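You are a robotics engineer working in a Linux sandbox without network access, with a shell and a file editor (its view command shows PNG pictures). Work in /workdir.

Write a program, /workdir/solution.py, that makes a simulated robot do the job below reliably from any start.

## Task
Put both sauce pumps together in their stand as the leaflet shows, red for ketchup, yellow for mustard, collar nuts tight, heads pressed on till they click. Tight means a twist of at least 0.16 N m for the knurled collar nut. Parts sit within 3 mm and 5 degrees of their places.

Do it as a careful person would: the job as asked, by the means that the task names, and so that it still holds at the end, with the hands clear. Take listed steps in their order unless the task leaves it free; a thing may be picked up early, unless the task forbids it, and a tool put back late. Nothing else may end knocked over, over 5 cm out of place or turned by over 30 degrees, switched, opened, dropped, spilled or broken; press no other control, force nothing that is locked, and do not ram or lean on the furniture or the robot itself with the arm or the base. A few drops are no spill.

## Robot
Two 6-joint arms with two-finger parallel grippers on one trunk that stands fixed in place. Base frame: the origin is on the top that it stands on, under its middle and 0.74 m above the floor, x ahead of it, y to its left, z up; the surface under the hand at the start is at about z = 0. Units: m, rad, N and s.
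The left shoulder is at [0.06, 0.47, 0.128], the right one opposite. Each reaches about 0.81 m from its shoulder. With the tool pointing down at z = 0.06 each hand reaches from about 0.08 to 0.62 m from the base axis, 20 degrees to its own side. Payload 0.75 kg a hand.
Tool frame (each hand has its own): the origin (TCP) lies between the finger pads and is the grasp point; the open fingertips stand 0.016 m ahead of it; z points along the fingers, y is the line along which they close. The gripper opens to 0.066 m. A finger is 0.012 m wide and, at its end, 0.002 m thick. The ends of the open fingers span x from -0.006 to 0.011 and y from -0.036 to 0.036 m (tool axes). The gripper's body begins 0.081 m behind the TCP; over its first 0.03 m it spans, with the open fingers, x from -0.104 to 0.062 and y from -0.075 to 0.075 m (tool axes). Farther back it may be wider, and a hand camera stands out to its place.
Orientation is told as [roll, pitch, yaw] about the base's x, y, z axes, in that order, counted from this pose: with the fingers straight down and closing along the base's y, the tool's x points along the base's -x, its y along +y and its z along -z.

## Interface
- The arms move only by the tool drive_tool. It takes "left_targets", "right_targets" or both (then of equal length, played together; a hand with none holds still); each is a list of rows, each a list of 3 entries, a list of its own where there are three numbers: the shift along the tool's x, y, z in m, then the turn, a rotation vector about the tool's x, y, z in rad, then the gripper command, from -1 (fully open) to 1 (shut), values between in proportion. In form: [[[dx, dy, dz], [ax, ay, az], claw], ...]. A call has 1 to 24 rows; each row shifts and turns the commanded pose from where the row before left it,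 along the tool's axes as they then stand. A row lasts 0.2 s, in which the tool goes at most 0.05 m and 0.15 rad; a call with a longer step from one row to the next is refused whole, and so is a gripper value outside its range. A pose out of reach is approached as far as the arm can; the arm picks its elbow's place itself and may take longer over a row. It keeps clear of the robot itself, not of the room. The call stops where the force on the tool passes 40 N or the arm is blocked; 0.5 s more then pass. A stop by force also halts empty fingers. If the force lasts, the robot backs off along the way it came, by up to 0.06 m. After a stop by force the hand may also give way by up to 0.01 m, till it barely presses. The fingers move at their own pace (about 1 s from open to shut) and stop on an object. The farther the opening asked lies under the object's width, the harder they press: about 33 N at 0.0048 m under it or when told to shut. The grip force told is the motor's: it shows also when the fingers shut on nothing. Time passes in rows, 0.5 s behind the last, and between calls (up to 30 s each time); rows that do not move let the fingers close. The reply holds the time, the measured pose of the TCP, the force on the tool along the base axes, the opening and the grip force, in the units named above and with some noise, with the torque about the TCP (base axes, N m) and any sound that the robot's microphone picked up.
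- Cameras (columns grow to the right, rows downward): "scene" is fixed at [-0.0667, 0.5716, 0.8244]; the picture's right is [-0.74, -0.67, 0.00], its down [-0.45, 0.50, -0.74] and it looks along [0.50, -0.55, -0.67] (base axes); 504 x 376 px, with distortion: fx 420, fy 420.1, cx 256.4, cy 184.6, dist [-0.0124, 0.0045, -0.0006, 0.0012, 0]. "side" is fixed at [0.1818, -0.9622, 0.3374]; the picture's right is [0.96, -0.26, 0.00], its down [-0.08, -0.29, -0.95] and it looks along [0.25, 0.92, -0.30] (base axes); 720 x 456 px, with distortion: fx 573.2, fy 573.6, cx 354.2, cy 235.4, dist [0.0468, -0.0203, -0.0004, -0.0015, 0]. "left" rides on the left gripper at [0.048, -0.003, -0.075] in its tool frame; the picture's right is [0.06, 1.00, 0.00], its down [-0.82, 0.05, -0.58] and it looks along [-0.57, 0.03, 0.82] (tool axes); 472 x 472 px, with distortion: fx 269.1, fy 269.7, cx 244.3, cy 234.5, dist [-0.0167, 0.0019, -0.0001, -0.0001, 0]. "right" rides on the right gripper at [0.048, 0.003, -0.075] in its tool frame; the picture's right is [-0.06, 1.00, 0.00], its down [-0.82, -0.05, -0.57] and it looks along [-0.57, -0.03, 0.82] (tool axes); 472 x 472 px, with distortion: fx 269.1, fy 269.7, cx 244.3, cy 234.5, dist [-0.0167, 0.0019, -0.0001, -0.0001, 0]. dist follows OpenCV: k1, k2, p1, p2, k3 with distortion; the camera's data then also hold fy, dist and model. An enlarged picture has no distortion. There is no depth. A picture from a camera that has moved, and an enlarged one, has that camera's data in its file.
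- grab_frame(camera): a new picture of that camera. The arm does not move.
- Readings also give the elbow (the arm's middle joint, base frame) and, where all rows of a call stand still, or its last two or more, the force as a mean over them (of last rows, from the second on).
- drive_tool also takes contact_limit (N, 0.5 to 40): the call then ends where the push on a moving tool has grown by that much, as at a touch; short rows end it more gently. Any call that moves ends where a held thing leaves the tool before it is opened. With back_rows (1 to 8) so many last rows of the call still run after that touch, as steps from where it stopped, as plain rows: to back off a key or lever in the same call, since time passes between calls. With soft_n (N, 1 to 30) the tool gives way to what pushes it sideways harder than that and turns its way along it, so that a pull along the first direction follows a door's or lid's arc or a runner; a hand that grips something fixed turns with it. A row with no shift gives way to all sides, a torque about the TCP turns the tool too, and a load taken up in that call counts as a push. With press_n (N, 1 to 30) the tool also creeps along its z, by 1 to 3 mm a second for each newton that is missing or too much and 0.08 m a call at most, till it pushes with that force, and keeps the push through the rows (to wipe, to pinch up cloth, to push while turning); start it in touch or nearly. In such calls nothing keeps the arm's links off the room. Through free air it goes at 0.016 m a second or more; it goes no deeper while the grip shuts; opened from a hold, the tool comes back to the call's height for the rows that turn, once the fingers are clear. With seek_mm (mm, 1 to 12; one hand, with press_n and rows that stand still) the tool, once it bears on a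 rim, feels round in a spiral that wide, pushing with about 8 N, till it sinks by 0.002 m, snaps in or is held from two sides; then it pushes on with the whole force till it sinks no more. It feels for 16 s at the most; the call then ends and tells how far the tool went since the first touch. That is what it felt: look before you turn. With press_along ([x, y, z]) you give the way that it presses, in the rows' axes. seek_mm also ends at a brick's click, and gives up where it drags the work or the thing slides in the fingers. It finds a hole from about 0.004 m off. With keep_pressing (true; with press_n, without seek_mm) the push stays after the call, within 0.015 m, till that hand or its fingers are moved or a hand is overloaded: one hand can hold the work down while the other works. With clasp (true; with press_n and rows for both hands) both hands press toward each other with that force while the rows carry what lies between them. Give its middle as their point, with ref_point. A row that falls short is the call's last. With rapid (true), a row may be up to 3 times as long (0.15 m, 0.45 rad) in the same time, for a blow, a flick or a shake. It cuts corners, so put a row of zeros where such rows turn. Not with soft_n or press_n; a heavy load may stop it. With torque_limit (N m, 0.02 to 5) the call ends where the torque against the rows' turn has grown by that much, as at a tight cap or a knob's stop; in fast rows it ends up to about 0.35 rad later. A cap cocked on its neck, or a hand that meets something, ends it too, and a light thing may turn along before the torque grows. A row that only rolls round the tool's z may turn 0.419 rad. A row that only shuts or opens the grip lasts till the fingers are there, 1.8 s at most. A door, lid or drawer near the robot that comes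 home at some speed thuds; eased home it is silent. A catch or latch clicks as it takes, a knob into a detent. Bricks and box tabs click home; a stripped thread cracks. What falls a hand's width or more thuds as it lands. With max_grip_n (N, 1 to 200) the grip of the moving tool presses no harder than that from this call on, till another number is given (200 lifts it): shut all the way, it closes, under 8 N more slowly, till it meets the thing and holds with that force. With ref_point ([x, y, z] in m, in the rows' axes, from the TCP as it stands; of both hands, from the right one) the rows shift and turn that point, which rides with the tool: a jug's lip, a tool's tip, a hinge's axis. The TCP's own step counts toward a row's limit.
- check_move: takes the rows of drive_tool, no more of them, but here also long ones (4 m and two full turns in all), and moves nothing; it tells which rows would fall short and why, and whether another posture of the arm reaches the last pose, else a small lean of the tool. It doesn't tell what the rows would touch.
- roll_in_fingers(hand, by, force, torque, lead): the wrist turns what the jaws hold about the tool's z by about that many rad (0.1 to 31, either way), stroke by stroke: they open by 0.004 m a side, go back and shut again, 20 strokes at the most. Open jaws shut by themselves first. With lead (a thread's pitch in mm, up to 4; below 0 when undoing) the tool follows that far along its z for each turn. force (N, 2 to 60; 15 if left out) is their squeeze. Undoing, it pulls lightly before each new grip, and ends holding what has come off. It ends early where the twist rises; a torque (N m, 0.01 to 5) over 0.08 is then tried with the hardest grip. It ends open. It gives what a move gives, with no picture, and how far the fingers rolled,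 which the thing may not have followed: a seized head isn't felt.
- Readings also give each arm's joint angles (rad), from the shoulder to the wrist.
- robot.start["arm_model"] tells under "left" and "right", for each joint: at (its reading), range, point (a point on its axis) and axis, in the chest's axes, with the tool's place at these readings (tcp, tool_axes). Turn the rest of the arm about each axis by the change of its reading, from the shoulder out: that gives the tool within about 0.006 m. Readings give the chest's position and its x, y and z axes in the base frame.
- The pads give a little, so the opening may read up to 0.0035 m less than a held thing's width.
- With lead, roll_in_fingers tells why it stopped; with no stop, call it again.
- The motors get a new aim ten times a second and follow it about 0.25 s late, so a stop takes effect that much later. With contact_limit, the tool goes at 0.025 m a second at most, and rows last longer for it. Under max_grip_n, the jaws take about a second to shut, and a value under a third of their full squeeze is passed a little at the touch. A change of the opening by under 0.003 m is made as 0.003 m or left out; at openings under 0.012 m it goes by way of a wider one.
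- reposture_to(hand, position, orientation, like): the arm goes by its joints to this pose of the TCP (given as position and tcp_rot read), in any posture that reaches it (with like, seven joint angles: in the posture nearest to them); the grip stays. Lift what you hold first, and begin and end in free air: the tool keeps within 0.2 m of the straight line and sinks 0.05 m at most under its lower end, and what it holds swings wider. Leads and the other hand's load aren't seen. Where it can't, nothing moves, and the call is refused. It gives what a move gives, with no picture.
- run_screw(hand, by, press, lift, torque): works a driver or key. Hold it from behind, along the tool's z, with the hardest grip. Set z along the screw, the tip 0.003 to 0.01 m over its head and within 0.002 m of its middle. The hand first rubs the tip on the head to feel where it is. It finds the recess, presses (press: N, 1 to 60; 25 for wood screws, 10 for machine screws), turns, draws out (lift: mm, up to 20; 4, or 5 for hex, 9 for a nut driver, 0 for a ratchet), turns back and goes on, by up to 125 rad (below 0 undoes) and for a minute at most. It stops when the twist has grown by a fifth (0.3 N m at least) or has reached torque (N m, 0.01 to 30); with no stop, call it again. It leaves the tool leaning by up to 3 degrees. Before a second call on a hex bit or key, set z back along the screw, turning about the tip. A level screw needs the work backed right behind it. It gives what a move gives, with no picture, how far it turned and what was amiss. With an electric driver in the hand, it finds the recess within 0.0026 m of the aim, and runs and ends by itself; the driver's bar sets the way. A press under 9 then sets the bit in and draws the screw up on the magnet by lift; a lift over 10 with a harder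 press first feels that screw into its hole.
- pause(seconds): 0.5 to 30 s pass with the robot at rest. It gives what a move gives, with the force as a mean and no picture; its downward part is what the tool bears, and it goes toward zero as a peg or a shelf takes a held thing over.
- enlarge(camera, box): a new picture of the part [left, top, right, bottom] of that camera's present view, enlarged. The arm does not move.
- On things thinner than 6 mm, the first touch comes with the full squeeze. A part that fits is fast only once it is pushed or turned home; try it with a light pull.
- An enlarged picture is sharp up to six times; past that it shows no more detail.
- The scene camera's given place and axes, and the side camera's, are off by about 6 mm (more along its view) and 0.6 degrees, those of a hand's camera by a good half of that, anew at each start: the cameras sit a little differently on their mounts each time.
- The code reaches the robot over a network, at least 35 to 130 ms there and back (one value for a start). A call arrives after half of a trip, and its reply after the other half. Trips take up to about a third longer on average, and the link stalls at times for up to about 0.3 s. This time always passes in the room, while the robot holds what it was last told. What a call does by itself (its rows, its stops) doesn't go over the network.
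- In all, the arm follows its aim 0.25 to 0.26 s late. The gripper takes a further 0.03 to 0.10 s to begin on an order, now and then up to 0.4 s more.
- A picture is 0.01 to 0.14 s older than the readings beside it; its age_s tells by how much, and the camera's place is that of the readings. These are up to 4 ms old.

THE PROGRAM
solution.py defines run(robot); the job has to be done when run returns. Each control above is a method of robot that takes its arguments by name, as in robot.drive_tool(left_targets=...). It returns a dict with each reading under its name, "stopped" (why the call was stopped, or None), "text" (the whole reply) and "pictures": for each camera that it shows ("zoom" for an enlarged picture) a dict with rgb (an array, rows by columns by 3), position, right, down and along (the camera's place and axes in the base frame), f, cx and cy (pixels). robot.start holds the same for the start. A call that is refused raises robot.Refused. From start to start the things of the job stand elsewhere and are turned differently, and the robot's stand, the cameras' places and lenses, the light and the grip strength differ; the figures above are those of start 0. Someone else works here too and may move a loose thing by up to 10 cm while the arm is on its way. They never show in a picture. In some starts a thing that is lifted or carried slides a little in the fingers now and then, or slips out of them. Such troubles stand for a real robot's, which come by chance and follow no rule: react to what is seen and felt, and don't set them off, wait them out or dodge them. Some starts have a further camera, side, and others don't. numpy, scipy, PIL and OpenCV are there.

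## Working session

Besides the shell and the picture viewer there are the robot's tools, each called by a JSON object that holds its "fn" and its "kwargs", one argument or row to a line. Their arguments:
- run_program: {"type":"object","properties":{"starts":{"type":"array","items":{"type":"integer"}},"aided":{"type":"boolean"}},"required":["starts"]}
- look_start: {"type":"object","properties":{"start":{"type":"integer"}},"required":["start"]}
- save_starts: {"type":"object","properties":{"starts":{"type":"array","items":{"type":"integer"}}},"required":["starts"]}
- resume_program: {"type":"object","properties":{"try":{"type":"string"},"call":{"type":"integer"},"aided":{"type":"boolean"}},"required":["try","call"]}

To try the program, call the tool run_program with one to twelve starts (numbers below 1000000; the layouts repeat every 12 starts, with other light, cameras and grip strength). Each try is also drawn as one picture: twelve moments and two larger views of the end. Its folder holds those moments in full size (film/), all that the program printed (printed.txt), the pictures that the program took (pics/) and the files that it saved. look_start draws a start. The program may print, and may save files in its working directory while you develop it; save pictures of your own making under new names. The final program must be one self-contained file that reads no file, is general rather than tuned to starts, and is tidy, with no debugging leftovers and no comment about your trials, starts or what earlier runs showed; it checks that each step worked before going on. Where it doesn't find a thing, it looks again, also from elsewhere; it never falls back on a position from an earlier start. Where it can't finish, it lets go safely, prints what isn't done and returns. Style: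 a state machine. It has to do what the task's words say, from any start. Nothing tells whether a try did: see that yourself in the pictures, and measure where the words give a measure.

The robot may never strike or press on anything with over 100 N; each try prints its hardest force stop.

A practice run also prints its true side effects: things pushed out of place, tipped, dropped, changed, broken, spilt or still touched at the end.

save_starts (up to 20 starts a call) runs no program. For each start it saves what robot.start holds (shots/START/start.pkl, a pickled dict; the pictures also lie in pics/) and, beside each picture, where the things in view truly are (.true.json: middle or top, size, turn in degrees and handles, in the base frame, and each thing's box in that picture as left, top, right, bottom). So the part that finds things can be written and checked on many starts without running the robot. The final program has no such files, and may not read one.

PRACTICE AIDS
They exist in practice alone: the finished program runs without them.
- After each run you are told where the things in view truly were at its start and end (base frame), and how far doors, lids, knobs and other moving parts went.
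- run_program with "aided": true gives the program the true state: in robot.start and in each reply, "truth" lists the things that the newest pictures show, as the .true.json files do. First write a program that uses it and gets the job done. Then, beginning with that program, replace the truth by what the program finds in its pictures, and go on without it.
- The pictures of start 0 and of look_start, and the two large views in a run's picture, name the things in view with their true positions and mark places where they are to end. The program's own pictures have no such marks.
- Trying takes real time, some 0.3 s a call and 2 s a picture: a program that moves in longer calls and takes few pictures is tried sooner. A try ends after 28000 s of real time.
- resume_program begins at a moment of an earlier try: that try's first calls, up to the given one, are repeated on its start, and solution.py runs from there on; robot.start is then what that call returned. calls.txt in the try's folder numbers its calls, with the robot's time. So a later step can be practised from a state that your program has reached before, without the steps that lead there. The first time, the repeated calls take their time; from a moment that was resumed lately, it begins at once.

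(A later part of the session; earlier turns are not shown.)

```bash
cd /workdir && cat src/40* src/50*
```

```text
# ---------------------------------------------------------------- the map

class Atlas:
    """One Kalman filter over the errors of every pose and of both arms."""

    def __init__(self):
        self.cov, self.members = np.zeros((0, 0)), []

    def enrol(self, member, cov):
        size = len(self.cov)
        self.cov = np.pad(self.cov, (0, len(cov)))
        self.cov[size:, size:] = cov
        self.members.append(member)
        return slice(size, size + len(cov))

    def fade(self, at, keep, fresh):
        """Scales these errors by keep and adds new ones."""
        self.cov[at] *= keep
        self.cov[:, at] *= keep
        self.cov[at, at] += fresh

    def save(self):
        return self.cov.copy(), [dict(vars(member)) for member in self.members]

    def restore(self, saved):
        self.cov = saved[0].copy()
        for member, state in zip(self.members, saved[1]):
            vars(member).update(state)

    def doubt(self, slope):
        return slope @ self.cov @ slope.T

    def correct(self, slope, information, pull):
        """Takes in a measurement of slope @ errors, given in information form."""
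        shared = self.cov @ slope.T
        gain = shared @ np.linalg.inv(np.eye(len(slope)) + information @ slope @ shared)
        self.cov -= gain @ information @ shared.T
        self.cov = (self.cov + self.cov.T) / 2
        step = gain @ pull
        for member in self.members:
            member.absorb(step[member.at])


class Body:
    """A pose that hangs on a parent: another body, an arm, or the table (None)."""

    def __init__(self, atlas, parent, local, cov):
        self.atlas, self.parent, self.local = atlas, parent, local
        self.at = atlas.enrol(self, cov)

    def absorb(self, step):
        self.local = nudge(self.local, step)

    @property
    def pose(self):
        return self.parent.pose @ self.local if self.parent else self.local

    def slope(self):
        """How the pose in the room depends on the atlas's errors."""
        if self.parent:
            base = self.parent.pose
            slope = lever(base[:3, :3] @ self.local[:3, 3]) @ self.parent.slope()
        else:
            base, slope = np.eye(4), np.zeros((6, len(self.atlas.cov)))
        slope[:, self.at] += both(base)
        return slope

    def seen_from(self, other):
        """The pose in the other's frame, and its slope."""
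        here, there = self.pose, other.pose
        return inv(there) @ here, both(there).T @ (self.slope() - lever(here[:3, 3] - there[:3, 3]) @ other.slope())

    def settle(self, parent, local, cov):
        """Starts afresh on a new parent."""
        self.parent, self.local = parent, local
        self.atlas.fade(self.at, 0.0, cov)

    def loosen(self, cov):
        self.atlas.fade(self.at, 1.0, cov)


class Thing(Body):
    """A part, a rack, the stand or the leaflet; its origin is the middle of its foot (of a ball, its centre)."""

    def __init__(self, atlas, kind, colour=None):
        super().__init__(atlas, None, np.eye(4), np.zeros((6, 6)))
        self.kind, self.colour, self.shape = kind, colour, SHAPES[kind]
        self.home, self.play, self.firm, self.fallen = None, None, False, False

    def __str__(self):
        return f"the {self.colour} pump's {self.kind}" if self.colour else f"the {self.kind}"

    def lineage(self):
        """What it rests in, from the lowest up, and itself."""
        return (self.parent.lineage() if isinstance(self.parent, Thing) else []) + [self]

    def family(self):
        """Itself and all that rests in it."""
        return [thing for thing in self.atlas.members if isinstance(thing, Thing) and self in thing.lineage()]

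    def slack(self):
        """How far it may have moved unnoticed: on the table, in a seat or in the fingers."""
        if self.parent is None:
            return sliding(8 * MM, 6 * DEG)
        return loose(4 * MM, 6 * DEG) if isinstance(self.parent, Thing) else pinched(5 * MM, 8 * DEG)

    def rest_in(self, parent, home, play):
        """Puts it in a seat, where it has this much play."""
        self.home, self.play = home, play
        self.settle(parent, home, play)

    def stand_below(self, shift, turn):
        """Takes it to stand on the table, about under where it is now."""
        self.settle(None, flat(*self.pose[:2, 3], yaw=heading(self.pose[:3, 0])) @ self.shape.stance(0 * Z), on_table(shift, turn))

    def shake(self, keep=0.6):
        """After a touch it may have slid on the table, or within its play."""
        if self.parent is None:
            self.loosen(sliding(1 * MM, 0.5 * DEG))
        else:
            self.local = nudge(self.home, keep * between(self.home, self.local))
            self.atlas.fade(self.at, keep, self.play * (1 - keep ** 2))


def sliding(shift, turn):
    return spread(shift, shift, 0, 0, 0, turn)


def on_table(shift, turn):
    return spread(shift, shift, 0.2 * MM, 0.1 * DEG, 0.1 * DEG, turn)


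def pinched(shift, turn):
    """How a thing gives between two flat pads."""
    return spread(shift, shift / 6, shift, turn / 5, turn, turn / 5)


def loose(shift, turn):
    return spread(shift, shift, shift, turn, turn, turn)
# ---------------------------------------------------------------- fitting shapes to pictures

BINS = 8


def picture_pose(picture):
    axes = np.transpose([picture["right"], picture["down"], picture["along"]])
    return pose(picture["position"], Rotation.from_matrix(axes).as_matrix())


def direction_bin(vectors):
    return np.round(np.arctan2(vectors[..., 1], vectors[..., 0]) * BINS / math.pi).astype(int) % BINS


class Lens:
    """A pinhole camera's picture plane."""

    def __init__(self, picture):
        self.focal, self.centre = picture["f"], np.array([picture["cx"], picture["cy"]])
        self.size = np.array(np.shape(picture["rgb"])[1::-1])

    def project(self, points):
        return points[..., :2] / np.maximum(points[..., 2:], 1e-3) * self.focal + self.centre

    def shows(self, points, border=3):
        spots = self.project(points)
        return (points[..., 2] > 0.02) & (spots > border).all(-1) & (spots < self.size - 1 - border).all(-1)

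    def rays(self, spots):
        spots = (np.asarray(spots, float) - self.centre) / self.focal
        return np.concatenate([spots, np.ones_like(spots[..., :1])], -1)

    def trace(self, frame, points, tangents):
        """For edge points of a thing at frame: spots, normals, and the spots' slopes for a step of the frame."""
        placed = apply(frame, points)
        depth = np.maximum(placed[:, 2:], 1e-3)
        by_shift = np.zeros((len(points), 2, 3))
        by_shift[:, 0, 0] = by_shift[:, 1, 1] = 1
        by_shift[:, :, 2] = -placed[:, :2] / depth
        by_shift *= (self.focal / depth)[:, None]
        by_turn = np.cross((placed - frame[:3, 3])[:, None], by_shift)
        along = np.einsum("nij,nj->ni", by_shift, tangents @ frame[:3, :3].T)
        normals = along[:, ::-1] * (-1, 1) / (np.linalg.norm(along, axis=1, keepdims=True) + 1e-9)
        return self.project(placed), normals, np.concatenate([by_shift, by_turn], 2)


class View(Lens):
    """An undistorted picture with its gradients and, per direction, the distance to the nearest edge in half pixels."""

    FAINT = 173  # the gradients are scaled so that this is the faintest edge that counts

    def __init__(self, picture, camera):
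        super().__init__(picture)
        self.camera, self.rgb = camera, np.asarray(picture["rgb"], np.uint8)
        smooth = cv2.GaussianBlur(self.rgb.astype(np.float32), (0, 0), 0.9)
        level = cv2.GaussianBlur(smooth.mean(2), (0, 0), 5)[..., None] + 30
        gx, gy = (cv2.Sobel(smooth, cv2.CV_32F, *order, scale=1 / 8) / level for order in ((1, 0), (0, 1)))
        xx, xy, yy = ((a * b).sum(2) for a, b in ((gx, gx), (gx, gy), (gy, gy)))
        scale = self.FAINT / max(0.014, 2.5 * float(np.percentile(np.sqrt(xx + yy), 30)))
        self.gradients = [np.clip(g * scale, -32000, 32000).astype(np.int16) for g in (gx, gy)]
        edges = cv2.Canny(*self.gradients, 100, 180, L2gradient=True) > 0
        turn = np.arctan2(2 * xy, xx - yy) / 2 * BINS / math.pi
        blanks = [(~edges | (abs(wrap(turn - k, BINS)) > 0.95)).astype(np.uint8) for k in range(BINS)]
        self.distance = np.array([cv2.convertScaleAbs(cv2.distanceTransform(blank, cv2.DIST_L2, 3), alpha=2) for blank in blanks])
        red, green, blue = smooth.transpose(2, 0, 1) + 4
        table = np.median(smooth[:self.size[1] // 3].sum(2))
        self.colours = {"red": (red > 1.6 * green) & (red > 1.6 * blue),
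                        "yellow": (green > 1.9 * blue) & (red > green) & (red < 1.6 * green),
                        "green": (green > 1.25 * red) & (green > 1.1 * blue),
                        "dark": smooth.sum(2) < 0.75 * table,
                        "streaked": cv2.dilate(edges.astype(np.uint8), np.ones((9, 9))) > 0}

    def pixels(self, spots):
        return tuple(np.clip(np.rint(spots[..., i]).astype(np.intp), 0, self.size[i] - 1) for i in (1, 0))

    def nearness(self, spots, bins, reach):
        """1 on an edge of the right direction, falling to 0 beyond reach pixels."""
        y, x = self.pixels(spots)
        return np.exp(-0.5 * np.square(np.minimum(self.distance[bins, y, x].astype(np.float32) / (2 * reach), 9)))

    def crossings(self, spots, normals, reach):
        """How far along each normal the likeliest edge lies, and how clear it is (0 to 1)."""
        offsets = np.arange(-reach - 0.5, reach + 0.6, 0.5)
        places = (spots[:, None] + offsets[:, None] * normals[:, None]).astype(np.float32)
        gx, gy = (cv2.remap(g, places, None, cv2.INTER_LINEAR) / self.FAINT for g in self.gradients)
        nx, ny = normals[:, None, :1], normals[:, None, 1:]
        profile = np.linalg.norm(gx * nx + gy * ny, axis=2) - np.linalg.norm(gx * ny - gy * nx, axis=2)
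        middle = profile[:, 1:-1]
        peaks = (middle >= profile[:, :-2]) & (middle > profile[:, 2:]) & (middle > 1)
        merit = peaks * np.sqrt(np.clip(middle, 0, 8)) * np.exp(-0.5 * (offsets[1:-1] / (0.6 * reach)) ** 2)
        rows, best = np.arange(len(spots)), merit.argmax(1) + 1
        before, peak, after = (profile[rows, best + k] for k in (-1, 0, 1))
        found = merit.max(1) > 0
        offset = offsets[best] + 0.25 * (before - after) / np.minimum(before - 2 * peak + after, -1e-9)
        return np.where(found, offset, 0), found * np.clip(peak / 2.5, 0, 1)


class Camera(Body):
    """A camera on an arm's hand, or in the room."""

    ON_HAND = spread(3.5 * MM, 3.5 * MM, 5.5 * MM, 0.5 * DEG, 0.5 * DEG, 0.5 * DEG)
    IN_ROOM = loose(8 * MM, 0.6 * DEG)
    CLEAR_SPOT = 0.5, 0.25  # the middle of what the fingers leave of a hand camera's picture

    def __init__(self, robot, atlas, name, arm=None):
        picture = robot.start["pictures"][name]
        self.robot, self.name, self.lens, self.mount = robot, name, Lens(picture), picture_pose(picture)
        if arm:
            self.mount = inv(arm.chain.forward(arm.joints)) @ self.mount
        super().__init__(atlas, arm, self.mount, self.ON_HAND if arm else self.IN_ROOM)

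    def view(self, box=None):
        """A new view of this part of its picture."""
        box = [0, 0, *self.lens.size] if box is None else box
        picture = self.robot.enlarge(camera=self.name, box=[int(edge) for edge in box])["pictures"]["zoom"]
        if self.parent:
            self.parent.place(self.parent.joints, picture_pose(picture) @ inv(self.mount))
        return View(picture, self)


class Fit:
    """The step, likely under cov, that lays a thing's visible edges best onto a view's edges."""

    SCATTER = 1.2
    FLOOR = spread(0.1 * MM, 0.1 * MM, 0.2 * MM, 0.15 * DEG, 0.15 * DEG, 0.1 * DEG)
    SIZE_ERROR = 0.15 * MM

    def __init__(self, view, frame, cov, points, tangents):
        self.view, self.frame, self.points, self.tangents = view, frame, points, tangents
        farther = np.r_[apply(frame, points.mean(0)), 0, 0, 0] * self.SIZE_ERROR / norm(points.std(0))
        floor = self.FLOOR + np.outer(farther, farther) + sliding(0.3 * frame[2, 3] / view.focal, 0)
        self.cov = cov + floor
        self.prior = np.linalg.inv(self.cov)
        _, self.quality, self.step, information, pull = max(map(self.refine, self.search()), key=lambda fit: fit[0])
        soften = np.linalg.inv(np.eye(6) + information @ floor)
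        self.information, self.pull = soften @ information, soften @ pull
        self.surprise = math.sqrt(self.step @ self.prior @ self.step)

    def search(self):
        """A few different good steps, found by annealing a cloud of guesses."""
        thin = slice(None, None, 1 + len(self.points) // 160)
        spots, normals, slopes = self.view.trace(self.frame, self.points[thin], self.tangents[thin])
        across, bins = np.einsum("ni,nij->nj", normals, slopes), direction_bin(normals)
        stiffness = across.T @ across / len(across)
        self.blur = math.sqrt(np.trace(stiffness @ self.cov))
        reach = max(1.5, 0.4 * self.blur)
        random = np.random.default_rng(0)
        guesses = random.standard_normal((2000 if reach > 3 else 500, 6)) @ np.linalg.cholesky(self.cov).T * 1.3
        guesses[0] = 0
        while True:
            moved = spots + (guesses @ slopes.reshape(-1, 6).T).reshape(len(guesses), -1, 2)
            merit = self.view.nearness(moved, bins, reach).mean(1) - 0.004 * ((guesses @ self.prior) * guesses).sum(1)
            ranked = guesses[np.argsort(-merit)[:300]]
            last, reach = reach < 1.3, max(1.2, 0.7 * reach)
            kept = self.distinct(ranked, stiffness, 1.5 if last else 0.7 * reach, 3 if last else 24)
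            if last:
                return kept
            jitter = np.linalg.cholesky(np.linalg.inv(2 * self.prior + 3 * stiffness / reach ** 2))
            guesses = np.r_[kept, np.repeat(kept, 30, 0) + random.standard_normal((30 * len(kept), 6)) @ jitter.T]

    @staticmethod
    def distinct(ranked, stiffness, apart, count):
        kept = []
        while len(ranked) and len(kept) < count:
            kept.append(ranked[0])
            gaps = ranked - ranked[0]
            ranked = ranked[((gaps @ stiffness) * gaps).sum(1) > apart ** 2]
        return np.array(kept)

    def refine(self, step):
        """Robust least squares from this step: merit, quality, step, information and pull."""
        for reach in (4, 3, 3, 2, 2, 2):
            spots, normals, slopes = self.view.trace(nudge(self.frame, step), self.points, self.tangents)
            across = np.einsum("ni,nij->nj", normals, slopes)
            offsets, clear = self.view.crossings(spots, normals, reach)
            weights = clear / (1 + (offsets / (0.4 * reach)) ** 2) / self.SCATTER ** 2
            information = across.T @ (across * weights[:, None])
            pull = across.T @ (weights * (offsets + across @ step))
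            step = np.linalg.solve(information + self.prior, pull)
        quality = float(np.mean(np.minimum(2 * clear, 1) * np.exp(-0.5 * (offsets / 1.2) ** 2)))
        return quality - 0.004 * step @ self.prior @ step, quality, step, information, pull
```

```bash
cd /workdir && cat src/60* src/70*
```

```text
# ---------------------------------------------------------------- one arm

class Arm:
    """Moves one arm by its joints, against their friction, and knows where its tool truly is."""

    ERRORS = spread(*[2 * DEG] * 3, *[4 * DEG] * 3, *[0.004, 0.006, 0.02, 0.02], *[2 * MM] * 3, *[0.4 * DEG] * 3)
    STRAY = loose(0.7 * MM, 0.15 * DEG)
    SAG = np.array([0, 0.0033, 0.0005, 0.003, 0.003, 0])
    FRICTION = np.array([0.0018, 0.003, 0.002, 0.002, 0.002, 0.0015])
    FRICTION_BY_LOAD = 0.0013
    STIFFNESS = 280.0
    OPEN, HARDEST = 66 * MM, 200

    def __init__(self, robot, atlas, side):
        self.robot, self.atlas, self.side, self.heard = robot, atlas, side, ""
        start = robot.start
        self.chain = Chain(start["arm_model"][side], np.array(start["chest position"]))
        self.errors = np.zeros(22)
        self.at = atlas.enrol(self, np.pad(self.ERRORS, (0, 6)) + np.pad(self.STRAY, (16, 0)))
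        self.joints = np.array(start[side + "_joint angles"])[self.chain.used]
        self.read(start)
        self.camera = Camera(robot, atlas, side, self)
        self.command, self.claw, self.held = self.joints.copy(), -1.0, None
        self.way, self.slip = np.zeros(6), -self.SAG * self.chain.loads(self.joints)

    # Where the tool truly is.

    def read(self, reply):
        self.reply, self.opening = reply, reply[self.side + "_grip_width"]
        self.heard += str(reply.get("heard", ""))
        axes = Rotation.from_euler("xyz", reply[self.side + "_tcp_rot"]).as_matrix() @ DOWN
        self.place(np.array(reply[self.side + "_joint angles"])[self.chain.used], pose(reply[self.side + "_position"], axes))

    def place(self, near, reading):
        """Takes the joints next to near that give this reading of the tool's pose."""
        self.stand_at(near + np.linalg.lstsq(self.chain.slope(near), between(self.chain.forward(near), reading), 0.01)[0])

    def stand_at(self, joints):
        """Reckons with these joint readings; the part of the error that goes with the posture fades."""
        way = norm(joints - self.joints)
        keep = math.exp(-way / 0.5) * (0.93 if way > 0.003 else 1)
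        self.atlas.fade(slice(self.at.stop - 6, self.at.stop), keep, self.STRAY * (1 - keep ** 2))
        self.errors = np.r_[self.errors[:16], self.errors[16:] * keep]
        self.joints = joints
        self.pose = self.tool_at(joints)

    def absorb(self, step):
        self.errors = self.errors + step
        self.pose = self.tool_at(self.joints)

    def bend(self, joints):
        return self.errors[:6] + self.chain.loads(joints) * np.r_[0, self.errors[6:10], 0]

    def drift(self, frame):
        return lever(frame[:3, 3] - self.chain.shoulder) @ self.errors[10:16] + self.errors[16:]

    def tool_at(self, joints):
        frame = self.chain.forward(joints + self.bend(joints))
        return nudge(frame, self.drift(frame))

    def joints_for(self, goal, spare=1.0):
        """The joint readings that put the tool truly at goal; None where the arm can't work."""
        joints = self.chain.inverse(nudge(goal, -self.drift(goal)))
        if joints is None:
            return None
        joints = joints - self.bend(joints)
        return joints if self.chain.allows(joints, spare) else None

    def slope(self):
        by_joint = self.chain.slope(self.joints + self.bend(self.joints))
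        slope = np.zeros((6, len(self.atlas.cov)))
        slope[:, self.at] = np.c_[by_joint, (by_joint * self.chain.loads(self.joints))[:, 1:5],
                                  lever(self.pose[:3, 3] - self.chain.shoulder), np.eye(6)]
        return slope

    def solids(self, camera):
        """Shapes and poses of what may stand in this camera's way."""
        hand = Shape()
        hand.boxes = hand_boxes(self.opening)[:2 * len(FINGER_SLABS) if camera is self.camera else None]
        shoulder, elbow, wrist = self.chain.links(self.joints + self.bend(self.joints))[1][[1, 2, 4]]
        limbs = [limb(shoulder * (1, 1, 0), shoulder, 0.07), limb(shoulder, elbow, 0.035), limb(elbow, wrist, 0.04)]
        return [(hand, self.pose)] + ([] if camera is self.camera else limbs)

    # Moving.  A joint trails its command by its sag and by its friction, which acts against its way.

    def lag(self, joints):
        loads = self.chain.loads(joints)
        return self.slip + self.SAG * loads - self.way * (self.FRICTION + self.FRICTION_BY_LOAD * abs(loads))

    def call(self, rows, **options):
        for start in range(0, len(rows), 24):
            self.heed(self.robot.drive_tool(**{self.side + "_targets": rows[start:start + 24]}, **options))

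    def heed(self, reply):
        self.read(reply)
        if reply["stopped"]:
            self.anchor()
            raise Trouble(f"the {self.side} arm was stopped: {reply['stopped']}")

    def anchor(self):
        """After a stop, the robot takes the measured pose for its command."""
        self.command, self.slip = self.joints.copy(), np.zeros(6)

    def rows_to(self, command, pace):
        """Rows that take the command there along a line in the joints, easing in and out."""
        probes = [self.chain.forward(self.command + (command - self.command) * k / 8) for k in range(9)]
        hops = np.array([between(a, b) for a, b in zip(probes, probes[1:])])
        count = math.ceil(12 * max(np.linalg.norm(hops[:, :3], axis=1).max() / pace,
                                   np.linalg.norm(hops[:, 3:], axis=1).max() / (3 * pace), 0.01))
        share = np.linspace(0, 1, count + 1)
        frames = [self.chain.forward(self.command + (command - self.command) * s) for s in share ** 2 * (3 - 2 * share)]
        self.command = command
        hops = [inv(a) @ b for a, b in zip(frames, frames[1:])]
        return [[hop[:3, 3].tolist(), rotvec(hop).tolist(), self.claw] for hop in hops]

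    def still(self, count):
        return [[[0.0] * 3, [0.0] * 3, self.claw]] * count

    def drive(self, path, pace=0.02, learn=0.7):
        """Moves through these joint readings, and learns from how far it then trails."""
        rows = []
        for last, joints in zip([self.joints] + path, path):
            self.way = np.clip(self.way + (joints - last) / 0.002, -1, 1)
            rows += self.rows_to(joints - self.lag(joints), pace)
        self.call(rows + self.still(1))
        behind = self.joints - self.command - self.lag(self.joints)
        if abs(behind).max() > 0.25:
            raise Trouble(f"the {self.side} arm doesn't follow")
        self.slip = self.slip + learn * behind

    def unbend(self, joints):
        """Goes to these joints from a stretched posture.

        A straight elbow could fold either way; tipping the hand beyond the wrist's range starts it the right way."""
        if self.chain.stretch(self.joints) > 0.997:
            tipped = np.r_[self.joints[:4], self.chain.limits[4, 1] + 0.13, self.joints[5]]
            self.call(self.rows_to(tipped, 0.01) + self.still(3))
        goal, like = self.chain.forward(joints), np.zeros(7)
        like[self.chain.used] = joints
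        angles = Rotation.from_matrix(goal[:3, :3] @ DOWN).as_euler("xyz")
        reply = self.robot.reposture_to(hand=self.side, position=goal[:3, 3].tolist(), orientation=angles.tolist(), like=like.tolist())
        self.command, self.slip = joints, np.zeros(6)
        self.heed(reply)

    def line_to(self, goal, pitch=0.015):
        """Joint readings along the straight way to goal."""
        step = between(self.pose, goal)
        count = max(1, math.ceil(norm(step[:3]) / pitch), math.ceil(norm(step[3:]) / 0.2))
        path = [self.joints_for(nudge(self.pose, step * (k + 1) / count), 0.6) for k in range(count)]
        if any(joints is None for joints in path):
            raise NoWay(f"the {self.side} arm can't reach there")
        return path

    def move(self, goal, within=3 * MM, tries=4, point=(0, 0, 0)):
        """Goes straight to goal and corrects till this point of the tool is that near sideways, unless it bears on something."""
        slip = self.slip
        for attempt in range(tries + 1):
            miss, turn = apply(goal, point) - apply(self.pose, point), between(self.pose, goal)[3:]
            if attempt and miss[2] < -4 * MM and self.reply[self.side + "_force"][2] > 12 and not self.held:
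                self.slip = slip
                self.relax()
                raise Trouble(f"the {self.side} hand meets something")
            level, square = abs(miss[2]) < within + 0.7 * MM, norm(turn) < 0.3 * DEG + 5 * within
            if norm(miss[:2]) < within and level and square or attempt == tries:
                return
            axes = self.pose[:3, :3] if square and norm(miss) < 4 * MM else goal[:3, :3]
            self.drive(self.line_to(pose(apply(goal, point) - axes @ point, axes)))

    def lower(self, goal, strides, point=(0, 0, 0), give=4 * MM):
        """Goes down on goal's plumb line by these strides; stops where this point of the tool stays behind by give."""
        def offset():
            return apply(self.pose, point) - apply(goal, point)

        aim, trim, forces = offset()[2], np.zeros(3), []
        for stride in strides:
            before, aim = offset()[2], aim - stride
            self.drive(self.line_to(shifted(goal, Z * aim + trim)), pace=0.008, learn=0.0)
            forces.append(self.reply[self.side + "_force"][2])
            if before - offset()[2] > 0.6 * stride:
                trim = np.clip(trim - offset() * (0.6, 0.6, 0), -3 * MM, 3 * MM)
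            if offset()[2] - aim > (give / 2 if forces[-1] > max(forces[0], 2) + 4 else give):
                break
        self.relax()

    def relax(self):
        """Ends a push."""
        self.drive([self.joints], learn=0.0)

    def push(self, force):
        """Presses straight down with this much more force on what the fingertips touch; gives the force read."""
        torques = self.chain.slope(self.joints)[2] * -force
        self.call(self.rows_to(self.command + torques / self.STIFFNESS, 0.006) + self.still(2))
        return self.reply.get(self.side + "_mean force", self.reply[self.side + "_force"])[2]

    def roll(self, angle, twist):
        """Screws what lies between the open fingers; tells how far they rolled and whether the twist was reached."""
        self.call(self.still(1), max_grip_n=self.HARDEST)
        lead = math.copysign(3, angle)
        self.read(self.robot.roll_in_fingers(hand=self.side, by=angle, force=15, torque=twist, lead=lead))
        self.anchor()
        rolled, text = self.reply.get("fingers rolled", 0.0), self.reply["text"]
        self.open_to(self.OPEN)
        return rolled, "rose to the torque" in text

    def clicked(self):
        return "snap" in self.heard or "click" in self.heard

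    def empty(self):
        """Whether the shut fingers have met each other."""
        return self.opening < 0.8 * MM

    def open_to(self, opening):
        self.claw = float(np.clip(1 - 2 * opening / self.OPEN, -1, 1))
        self.call(self.still(3))

    def shut(self, force):
        self.claw = 1.0
        self.call(self.still(4), max_grip_n=force)
# ---------------------------------------------------------------- looking at the things

class Eyes:
    """Corrects the atlas from the cameras' pictures."""

    SURE, GOOD = 0.5, 0.73
    TRUNK = limb(0 * Z, 0.9 * Z, 0.025)

    def __init__(self, robot, atlas, arms, things):
        self.atlas, self.arms, self.things = atlas, arms, things
        self.fixed = [Camera(robot, atlas, name) for name in ("scene", "side") if name in robot.start["pictures"]]

    def visible(self, camera, thing, lens):
        """The thing's edge points and tangents that this lens of the camera shows."""
        eye, frame = camera.pose[:3, 3], thing.pose
        points, tangents = thing.shape.edges(apply(inv(frame), eye))
        placed = apply(frame, points)
        seen = lens.shows(apply(inv(camera.pose), placed))
        robot = [self.TRUNK] + [solid for arm in self.arms for solid in arm.solids(camera)]
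        for shape, at in [(other.shape, other.pose) for other in self.things] + robot:
            back = inv(at)
            seen[seen] = ~shape.hides(apply(back, placed[seen]), apply(back, eye))
        return points[seen], tangents[seen]

    def frame_box(self, camera, things):
        """The part of the picture that holds these things, wherever they may be."""
        low, high, lens = [], [], camera.lens
        for thing in things:
            points, tangents = self.visible(camera, thing, lens)
            if len(points):
                frame, slope = thing.seen_from(camera)
                spots, _, slopes = lens.trace(frame, points, tangents)
                margin = 5 + 2.5 * np.sqrt(np.einsum("nij,jk,nik->ni", slopes, self.atlas.doubt(slope), slopes))
                low.append((spots - margin).min(0))
                high.append((spots + margin).max(0))
        if not low:
            return None
        low, high = np.clip(np.min(low, 0), 0, None), np.minimum(np.max(high, 0), lens.size)
        size = np.ceil(lens.size * np.clip(max((high - low) / lens.size), 1 / 6, 1))
        corner = np.clip((low + high - size) / 2, 0, lens.size - size).astype(int)
        return [*corner, *(corner + size)]

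    def witnesses(self, arm, things):
        """The two cameras, other than the arm's own, that show these things best."""
        def worth(camera):
            counts = [len(self.visible(camera, thing, camera.lens)[0]) for thing in things]
            shown = sum(min(count, 50) for count in counts if count > 14)
            return shown ** 2 * camera.lens.focal / norm(camera.pose[:3, 3] - things[0].pose[:3, 3])

        others = self.fixed + [other.camera for other in self.arms if other is not arm]
        return [camera for camera in sorted(others, key=worth, reverse=True)[:2] if worth(camera)]

    def fit(self, view, thing):
        """The thing's fit to the view and the slope of its pose; None if too little of it shows."""
        points, tangents = self.visible(view.camera, thing, view)
        if len(points) < 14:
            return None, None
        frame, slope = thing.seen_from(view.camera)
        fit = Fit(view, frame, self.atlas.doubt(slope), points, tangents)
        return (fit, slope) if len(points) > min(2 * fit.blur, 55) else (None, None)

    def check(self, view, thing):
        """The fit's quality, with the atlas corrected, if the thing is found; 0 if not; None if out of sight."""
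        fit, slope = self.fit(view, thing)
        if fit is None:
            return None
        if fit.quality < self.SURE + min(0.004 * fit.blur, 0.15) - 0.12 * (thing.firm or thing.fallen or thing.kind == "spring"):
            return 0
        self.atlas.correct(slope, fit.information, fit.pull)
        return fit.quality

    def locate(self, views, thing):
        """Like check, for several views.  A thing that may have moved and fits badly is also sought a little way off."""
        before = self.atlas.save()
        votes = {view: self.check(view, thing) for view in views}
        views = [view for view in views if votes[view] is not None]
        if not views:
            return None
        quality = np.mean([votes[view] for view in views])
        to_beat, best = quality + 0.08, self.atlas.save()
        for lead in range(len(views) if quality < self.GOOD and not thing.firm else 0):
            self.atlas.restore(before)
            thing.loosen(thing.slack())
            wider = np.mean([self.check(view, thing) or 0 for view in views[lead:] + views[:lead]])
            if wider > to_beat:
                to_beat, quality, best = wider, wider, self.atlas.save()
        self.atlas.restore(best if quality > 0.3 else before)
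        return quality if quality > 0.3 else 0

    def look(self, cameras, things, frame=()):
        """Locates the things in a picture from each camera, enlarged round those in frame."""
        views = [camera.view(self.frame_box(camera, frame)) for camera in cameras]
        return {thing: self.locate(views, thing) for thing in things}

    def green_bore(self, camera, barrel):
        """Whether the barrel's bore shines green, as it does over a ball that no spring covers."""
        view = camera.view(self.frame_box(camera, [barrel]))
        mouth = np.concatenate([circle(6 * radius) * radius + Z * 103 for radius in range(1, 10)]) * MM
        spots = view.pixels(view.project(apply(barrel.seen_from(camera)[0], mouth)))
        red, green, blue = cv2.GaussianBlur(view.rgb.astype(np.float32), (0, 0), 1.5)[spots].T + 6
        return np.percentile(2 * green / (red + blue), 90) > 1.2

    def calibrate(self, arm, views):
        """Finds the camera's place on the hand from the open fingers, which stay dark in all these views."""
        brightest = np.max([view.rgb for view in views], 0)
        view = View({"rgb": brightest, "f": views[0].focal, "cx": views[0].centre[0], "cy": views[0].centre[1]}, arm.camera)
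        shape = finger_shape(arm.opening)
        frame, slope = Body.seen_from(arm, arm.camera)
        seen = view.shows(apply(frame, shape.points))
        fit = Fit(view, frame, self.atlas.doubt(slope), shape.points[seen], shape.tangents[seen])
        if fit.quality > self.SURE:
            self.atlas.correct(slope, fit.information, fit.pull)

    def register(self, things):
        """Finds the fixed cameras' true places from these things, each of the first few in turn leading; else does without."""
        for camera in list(self.fixed):
            camera.settle(None, camera.mount, camera.IN_ROOM)
            view, before = camera.view(self.frame_box(camera, things)), self.atlas.save()
            quality, best = 0.55, before
            for lead in range(4):
                votes = [self.check(view, thing) for thing in things[lead:] + things[:lead]]
                votes = [vote for vote in votes if vote is not None]
                if len(votes) > 2 and np.mean(votes) > quality + 0.02:
                    quality, best = np.mean(votes), self.atlas.save()
                self.atlas.restore(before)
            self.atlas.restore(best)
            if best is before:
                self.fixed.remove(camera)
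```

```bash
cd /workdir && cat src/75* src/85*
```

```text
# ---------------------------------------------------------------- finding things on the table

class Shot(NamedTuple):
    """A picture, and an arm's joint readings when it was taken."""
    arm: Arm
    joints: np.ndarray
    view: View


class Template:
    """The edges and the coloured spots that a thing and its load show, when it leans by tilt and lies so high."""

    ABOVE = np.array([0.001, 0, 3])

    def __init__(self, root, tilt=0 * Z, height=0.0):
        self.stance, self.upright, self.height = shifted(root.shape.stance(tilt), Z * height), not norm(tilt), height
        self.family = [(thing, self.stance @ inv(root.pose) @ thing.pose) for thing in root.family()]
        spots = [(apply(at, point), colour or thing.colour) for thing, at in self.family for point, colour in thing.shape.spots]
        self.spots = [(point, colour) for point, colour in spots if not self.upright or self.in_sight(point[None], self.ABOVE)[0]]
        self.radius = max(norm(point[:2]) for point in [*self.edges(self.ABOVE)[0], *(point for point, _ in spots)])
        self.cell = max(3 * MM, self.radius / 25)
        period = 2 * math.pi / (1 if lean(self.stance) % math.pi > 1 * DEG else root.shape.turns)
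        self.yaws = steps(0, period, 1.5 * self.cell / self.radius)[:-1]

    def in_sight(self, points, eye):
        return ~np.any([thing.shape.hides(apply(inv(at), points), apply(inv(at), eye)) for thing, at in self.family], 0)

    def edges(self, eye):
        edges = [(at, *thing.shape.edges(apply(inv(at), eye))) for thing, at in self.family]
        return (np.concatenate([apply(at, points) for at, points, _ in edges]),
                np.concatenate([tangents @ at[:3, :3].T for at, _, tangents in edges]))

    def groups(self, eye):
        """Points and tangents of some level edges seen from eye: those along the thing, and those across it."""
        points, tangents = self.edges(eye)
        kept = np.flatnonzero(self.in_sight(points, eye) & (abs(tangents[:, 2]) < 0.8) & (points[:, 2] > self.height + 2 * MM))
        kept = kept[::1 + len(kept) // 70]
        along = abs(tangents[kept, 0]) > abs(tangents[kept, 1])
        return [(points[group], tangents[group]) for group in (kept[along], kept[~along])]

    def match(self, view, camera, free, centre, reach):
        """The best few scores and poses within reach of centre; only free pixels count."""
        rim, half = math.ceil(self.radius / self.cell) + 1, math.ceil(reach / self.cell)
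        line = np.arange(-half - rim, half + rim + 1) * self.cell
        cells = np.stack(np.meshgrid(line + centre[0], line + centre[1], [0.0], indexing="ij"), -1)[:, :, 0]
        planes, layers = {}, {}

        def plane(height):
            if height not in planes:
                points = apply(inv(camera), cells + Z * height).astype(np.float32)
                spots = view.project(points)
                planes[height] = points, spots, view.shows(points) & free[view.pixels(spots)]
            return planes[height]

        def layer(height, channel):
            points, spots, usable = plane(height)
            if isinstance(channel, str):
                painted = view.colours[channel][view.pixels(spots)] & usable
                return np.minimum(2 * cv2.blur(painted.astype(np.float32), (3, 3)), 1)
            along = (rot(Z * channel * math.pi / BINS) @ X) @ camera[:3, :3]
            across = (along[:2] * points[..., 2:] - points[..., :2] * along[2])[..., ::-1] * (-1, 1)
            near = view.nearness(spots, direction_bin(across), 0.8 * self.cell * view.focal / abs(points[..., 2]))
            near = (near * usable).astype(np.float32)
            return near - cv2.blur(near, (9, 9))

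        def mean(marks):
            total = np.zeros((2 * half + 1, 2 * half + 1), np.float32)
            for point, channel in marks:
                key = round(point[2] / self.cell) * self.cell, channel
                if key not in layers:
                    layers[key] = layer(*key)
                i, j = rim + np.rint(point[:2] / self.cell).astype(int)
                total += layers[key][i:i + len(total), j:j + len(total)]
            return total / max(len(marks), 1)

        scores, from_above = [], self.groups(self.ABOVE)
        eye = -0.3 * camera[:3, :3] @ view.rays(view.size * Camera.CLEAR_SPOT)
        for turn in (rot(Z * yaw) for yaw in self.yaws):
            groups = from_above if self.upright else self.groups(eye @ turn)
            sides = [mean(list(zip(points @ turn.T, direction_bin(tangents @ turn.T)))) for points, tangents in groups]
            edges = 0.75 * np.min(sides, 0) + 0.25 * np.max(sides, 0)
            scores.append(edges + 0.5 * mean([(turn @ point, colour) for point, colour in self.spots]))
        best, turns, found = np.max(scores, 0), np.argmax(scores, 0), []
        for _ in range(3):
            i, j = np.unravel_index(best.argmax(), best.shape)
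            found.append((float(best[i, j]), flat(*cells[i + rim, j + rim], self.yaws[turns[i, j]]) @ self.stance))
            best[max(i - 6, 0):i + 7, max(j - 6, 0):j + 7] = -1
        return found


class Finder:
    """Finds a thing in some shots; it counts as found only where two of them agree on it."""

    def __init__(self, eyes):
        self.eyes, self.atlas = eyes, eyes.atlas

    @staticmethod
    def free_pixels(shot, others):
        """The pixels that neither these things nor a finger cover."""
        arm, free = shot.arm, np.ones(shot.view.size[::-1], np.uint8)
        fingers = hand_boxes(arm.opening)[:2 * len(FINGER_SLABS)]
        clouds = [apply(thing.pose, thing.shape.cloud) for thing in others]
        for cloud in clouds + [apply(arm.pose, grid(*box.T)) for box in fingers]:
            spots = shot.view.project(apply(inv(shot.view.camera.pose), cloud)).clip(-5000, 5000)
            cv2.fillConvexPoly(free, cv2.convexHull(spots.astype(np.int32)), 0)
        return cv2.erode(free, np.ones((5, 5))) > 0

    def guesses(self, templates, shots, near, others):
        """Scores, templates, shots and poses of the matches beside the other things, the best first."""
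        found, saved = [], self.atlas.save()
        for shot in shots:
            shot.arm.stand_at(shot.joints)
            camera, free = shot.view.camera.pose, self.free_pixels(shot, others)
            ahead = apply(camera, Z * (0.3 if shot.view.camera.parent else 1.1))
            for template in templates:
                centre, reach = near or (ahead, 0.33 + template.radius)
                matches = template.match(shot.view, camera, free, centre, reach)
                found += [(score, template, shot, frame) for score, frame in matches if score > 0.15]
        self.atlas.restore(saved)
        return sorted(found, key=first, reverse=True)

    @staticmethod
    def painted(template, thing, shot):
        """Whether each of the thing's colours shows at about half of its spots or more."""
        shot.arm.stand_at(shot.joints)
        frame, view, shown = inv(shot.view.camera.pose) @ thing.pose @ inv(template.stance), shot.view, {}
        for point, colour in template.spots:
            around = view.project(apply(frame, point)) + grid((-1.5, 0, 1.5), (-1.5, 0, 1.5))
            shown.setdefault(colour, []).append(view.colours[colour][view.pixels(around)].any())
        return all(np.mean(spots) > 0.39 for spots in shown.values())

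    def lay_on(self, template, thing, lead):
        """The quality of the thing's fit where the template matched in the lead shot, if its colours are there too."""
        lead.arm.stand_at(lead.joints)
        frame, slope = thing.seen_from(lead.view.camera)
        sight, up = unit(frame[:3, 3]), lead.view.camera.pose[2, :3]
        matched = np.zeros((6, 6))
        matched[:3, :3] = (np.eye(3) - np.outer(sight, sight)) / (1.2 * template.cell) ** 2
        matched[3:, 3:] = np.outer(up, up) / (4 * DEG) ** 2
        self.atlas.correct(slope, matched, np.zeros(6))
        return (self.eyes.check(lead.view, thing) or 0) * self.painted(template, thing, lead)

    def votes(self, thing, shots, shifty=False):
        """The qualities of the thing's good fits to these shots, unless most that should show it don't."""
        def shown(shot):
            shot.arm.stand_at(shot.joints)
            return len(self.eyes.visible(shot.view.camera, thing, shot.view)[0])

        votes = [self.eyes.locate([shot.view], thing) if shifty else self.eyes.check(shot.view, thing)
                 for shot in sorted(shots, key=shown, reverse=True) if shown(shot)]
        agreed = [vote for vote in votes if vote]
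        return agreed if len(agreed) > votes.count(0) / 2 else []

    def attempt(self, thing, shots, test):
        """Puts the thing on the map; that, and what test does to the atlas, is kept only if test comes out true."""
        known, saved, now = list(self.eyes.things), self.atlas.save(), {shot.arm: shot.arm.joints for shot in shots}
        self.eyes.things[:] = self.others(thing) + thing.family()
        if not test() or self.overlaps(thing):
            self.eyes.things[:] = known
            self.atlas.restore(saved)
            return False
        for arm, joints in now.items():
            arm.stand_at(joints)
        return True

    def overlaps(self, thing):
        """Whether a loose thing would lie inside another, whose edges it must then have matched."""
        def depth(points, other):
            return -gap(apply(inv(other.pose), points), other.shape.bounds())

        others, middle = self.others(thing) * (thing.parent is None), apply(thing.pose, [thing.shape.middle()])
        large = [other for other in others if other.kind in ("stand", "jar", thing.kind)]
        return (thing.fallen and any(depth(middle, other) > 0 for other in others) or
                any(depth(apply(a.pose, a.shape.cloud), b) > 5 * MM for other in large for a, b in ((thing, other), (other, thing))))

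    def others(self, thing):
        return [other for other in self.eyes.things if thing not in other.lineage()]

    def forget(self, thing):
        self.eyes.things[:] = self.others(thing)

    def recheck(self, thing, shots):
        """Whether the thing is where the atlas has it, or nearly."""
        def there():
            agreed = sum(sorted(self.votes(thing, shots, True))[-2:]) > 1.3
            return agreed and (thing.kind != "ball" or any(self.painted(Template(thing), thing, shot) for shot in shots))

        return self.attempt(thing, shots, there)

    def find(self, thing, shots, near=None):
        """Looks for a thing that stands on the table, anywhere or within near = (centre, reach)."""
        def stands(template, lead, frame):
            thing.settle(None, frame, on_table(0.1, 30 * DEG))
            quality = self.lay_on(template, thing, lead)
            agreed = quality and self.votes(thing, [shot for shot in shots if shot is not lead])
            return agreed and quality + max(agreed) > (1.15 if template.spots else 1.35)

        guesses = self.guesses([Template(thing)], shots, near, self.others(thing))
        return any(self.attempt(thing, shots, lambda: stands(*guess[1:])) for guess in guesses[:10])

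    @staticmethod
    def stances(part, angles, heights=(0,)):
        angles = [0] if part.kind == "ball" else [0, 180, *angles, *(-angle for angle in angles if part.kind == "head")]
        return [Template(part, Y * angle * DEG, height) for angle in angles for height in heights]

    def sightings(self, part, shots, near):
        """Poses at which the shots show something like this part, standing or fallen; the likeliest first."""
        return [frame for *_, frame in self.guesses(self.stances(part, [90]), shots, near, self.others(part))]

    def pin_down(self, part, shots):
        """Finds from close shots how a fallen part lies: it may lean on other things, and look much alike from several sides."""
        def tried(template, lead, frame):
            self.atlas.restore(before)
            part.settle(None, frame, spread(0.1, 0.1, 10 * MM, 8 * DEG, 8 * DEG, 30 * DEG))
            if not self.lay_on(template, part, lead):
                return 0, before
            self.votes(part, [shot for shot in shots if shot is not lead])
            merit = self.merit(part, shots) + 0.02 * part.pose[2, 2] - 30 * max(self.unrest(part) - 3 * MM, 0)
            return merit * (not self.overlaps(part)), self.atlas.save()

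        def lies():
            merit, best = max((tried(template, lead, frame @ flip) for _, template, lead, frame in guesses[:40] for flip in flips),
                              key=first, default=(0, before))
            self.atlas.restore(best)
            return merit > Eyes.SURE

        middle, before = part.shape.middle(), self.atlas.save()
        turns = [0 * Y, 180 * Y] + ([90 * X, -90 * X, 90 * Y, -90 * Y] if part.kind == "jar" else [])
        flips = [pose(middle, rot(turn * DEG)) @ pose(-middle) for turn in turns]
        place, others = apply(part.pose, middle), self.others(part)
        heights = {0, *(round(thing.shape.cloud[:, 2].max() + thing.pose[2, 3], 2) for thing in others
                        if thing.kind in ("rack", "lid") and norm((thing.pose[:3, 3] - place)[:2]) < 0.12)}
        guesses = self.guesses(self.stances(part, [20, 45, 70, 90, 110], heights), [shot for shot in shots if shot.view.camera.parent],
                               (place, 0.07), [thing for thing in others if thing.kind in (part.kind, "leaflet")])
        return self.attempt(part, shots, lies)

    def unrest(self, thing):
        """How far the thing would be sunk in the table, or hang in the air."""
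        cloud = apply(thing.pose, thing.shape.cloud)
        gaps = [gap(apply(inv(other.pose), cloud), other.shape.bounds()) for other in self.others(thing)]
        return max(-cloud[:, 2].min(), min([cloud[:, 2].min(), *gaps]))

    def merit(self, thing, shots):
        """The mean quality of the thing's fits to those shots that show it, two at least."""
        fits = []
        for shot in shots:
            shot.arm.stand_at(shot.joints)
            fits.append(self.eyes.fit(shot.view, thing)[0])
        qualities = [fit.quality for fit in fits if fit]
        return sum(qualities) / max(len(qualities), 2)
# ---------------------------------------------------------------- both arms among the things

class Cell:
    """Moves the arms clear of the things and of each other, and shows them the table from many sides."""

    # Bearing from the shoulder toward the middle (degrees), distance, and the fingers' lean (degrees).
    OUTLOOKS = [(45, 0.30, 10), (78, 0.30, 10), (115, 0.22, 0), (70, 0.17, 0), (20, 0.17, 0), (10, 0.32, 10)]
    PARKED = (-15, 0.25, 0)
    ALOFT = 0.32

    def __init__(self, robot):
        self.atlas, self.things, self.table, self.out = Atlas(), [], [], None
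        self.arms = [Arm(robot, self.atlas, side) for side in ("right", "left")]
        self.eyes = Eyes(robot, self.atlas, self.arms, self.things)
        self.finder = Finder(self.eyes)
        self.stand, self.leaflet = Thing(self.atlas, "stand"), Thing(self.atlas, "leaflet")
        bases = [post(arm.chain.shoulder, (0.1, 0.02), (0.07, 0.17)) for arm in self.arms]
        self.robot_cloud = np.concatenate(bases + [post(0 * Z, (0.055, 0.09), (0.03, 0.6))])

    def cloud(self, but=None):
        return np.concatenate([apply(thing.pose, thing.shape.cloud) for thing in self.things if thing is not but] + [self.robot_cloud])

    def space(self, arm):
        """What this arm must keep clear of, the other hand included."""
        other = next(other for other in self.arms if other is not arm)
        hand = [apply(other.pose, grid(*np.linspace(*box, 4).T)) for box in hand_boxes(other.opening)[-len(HAND_BOXES) - 2:]]
        return Space(np.concatenate([self.cloud(arm.held), *hand]), arm.opening, arm.held, arm.held and arm.held.local)

    def travel(self, arm, goal):
        """Takes the tool to goal; the other arm is parked first."""
        if self.out not in (None, arm):
            self.park(self.out)
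        self.out = arm
        arm.drive(self.space(arm).route(arm, goal), pace=0.04)

    def park(self, arm):
        """Takes the hand out of the way, to where its camera watches the stand."""
        goal = self.outlook(arm, *self.PARKED)
        to_stand = self.stand.pose[:3, 3] - goal[:3, 3]
        watching = (pose(goal[:3, 3], tool_axes(heading(to_stand), tilt * DEG)) for tilt in (25, 15))
        self.travel(arm, next((at for at in watching if self.stand in self.things and arm.joints_for(at) is not None), goal))
        self.out = None

    def rise(self, arm, least):
        """Lifts the tool straight up, so far at least and on till it is clear, as far as the arm reaches."""
        space, goal = self.space(arm), arm.pose
        for height in np.arange(0.01, least + 0.11, 0.005):
            higher = shifted(arm.pose, Z * height)
            if arm.joints_for(higher) is None:
                break
            goal = higher
            if height >= least and space.gap(goal) > 5 * MM:
                break
        arm.move(goal, 5 * MM, 1)

    def first_free(self, arm, goals):
        """The first of these tool poses that the arm reaches with room to spare."""
        space = self.space(arm)
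        return next((goal for goal in goals if arm.joints_for(goal) is not None and space.gap(goal) > 8 * MM), None)

    def outlook(self, arm, bearing, distance, tilt):
        azimuth = -math.copysign(DEG, arm.chain.shoulder[1]) * bearing
        point = arm.chain.shoulder * (1, 1, 0) + rot(Z * azimuth) @ X * distance + Z * self.ALOFT
        return pose(point, tool_axes(azimuth, tilt * DEG))

    def shoot(self, arm, things=()):
        view = arm.camera.view(self.eyes.frame_box(arm.camera, things))
        return Shot(arm, arm.joints, view)

    def room_shots(self, things=()):
        arm = self.out or self.arms[0]
        return [Shot(arm, arm.joints, camera.view(self.eyes.frame_box(camera, things))) for camera in self.eyes.fixed]

    def look_round(self):
        """Shots from above all things; they also show each camera's place on its hand."""
        shots = []
        for arm in self.arms:
            if arm.chain.stretch(arm.joints) > 0.97:
                arm.unbend(arm.joints_for(self.outlook(arm, *self.OUTLOOKS[0])))
            self.rise(arm, self.ALOFT - arm.pose[2, 3])
            for outlook in self.OUTLOOKS + [self.PARKED]:
                self.travel(arm, self.outlook(arm, *outlook))
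                shots.append(self.shoot(arm))
            self.out = None
            self.eyes.calibrate(arm, [shot.view for shot in shots if shot.arm is arm])
        return shots

    def tour(self, centres, height, slant=0):
        """Takes a camera this high over each centre, from two sides, and yields its arm: the nearer one, or the laden one.

        On the second side the fingers lean by slant (degrees), if they can."""
        def lookout(arm, centre, swing, tilt):
            axes = tool_axes(heading(centre - arm.chain.shoulder) + swing, tilt)
            camera = pose(axes=axes) @ arm.camera.mount
            ray = camera[:3, :3] @ arm.camera.lens.rays(arm.camera.lens.size * Camera.CLEAR_SPOT)
            return pose(centre + ray * height / ray[2] - camera[:3, 3], axes)

        arms = [arm for arm in self.arms if arm.held] or self.arms
        for arm in sorted(arms, key=lambda arm: arm is not self.out):
            for centre, (swing, best) in itertools.product(centres, ((-20, 0), (20, slant))):
                if arm is min(arms, key=lambda arm: norm(centre - arm.chain.shoulder)):
                    tilts = sorted(range(0, 50, 10), key=lambda tilt: abs(tilt - best))
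                    goal = self.first_free(arm, (lookout(arm, centre, swing * DEG, tilt * DEG) for tilt in tilts))
                    if goal is not None:
                        with contextlib.suppress(NoWay):
                            self.travel(arm, goal)
                            yield arm

    def look_over(self, centres, height):
        return [self.shoot(arm) for arm in self.tour(centres, height)]

    def find_all(self, things, shots, near=None):
        """Looks for the things in these shots, then from more and more places; gives those that it doesn't find."""
        for radius, count in ((0, 0), (0.19, 6), (0.36, 9), (0.1, 3), (0.28, 7)):
            middle = self.stand.pose[:3, 3] if self.stand in self.things else X * 0.3
            shots[:] = shots[-30:] + self.look_over(middle + circle(count) * radius, 0.41)
            things = [thing for thing in things if thing not in self.things and not self.finder.find(thing, shots, near)]
            if not things:
                break
        return things

    def examine(self, part, guess):
        """Whether close pictures bear out that the part has fallen about there; they also show how it lies."""
        parent, local, fallen = part.parent, part.local, part.fallen
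        part.settle(None, guess, loose(20 * MM, 4 * DEG))
        part.fallen = True
        shots = [self.shoot(arm, [part]) for arm in self.tour([apply(guess, part.shape.middle())], 0.23, slant=30)]
        if shots and self.finder.pin_down(part, shots + self.room_shots([part])):
            return True
        part.settle(parent, local, loose(2 * MM, 2 * DEG))
        part.fallen = fallen
        return False

    def map_table(self):
        """Notes the points between the things as places that are surely on the table."""
        outline = cv2.convexHull(np.float32([thing.pose[:2, 3] for thing in self.things if thing is not self.leaflet]))
        points = grid(np.arange(-0.3, 0.7, 0.025), np.arange(-0.7, 0.7, 0.025), [0])
        self.table = [point for point in points if cv2.pointPolygonTest(outline, tuple(point[:2]), False) >= 0]
```

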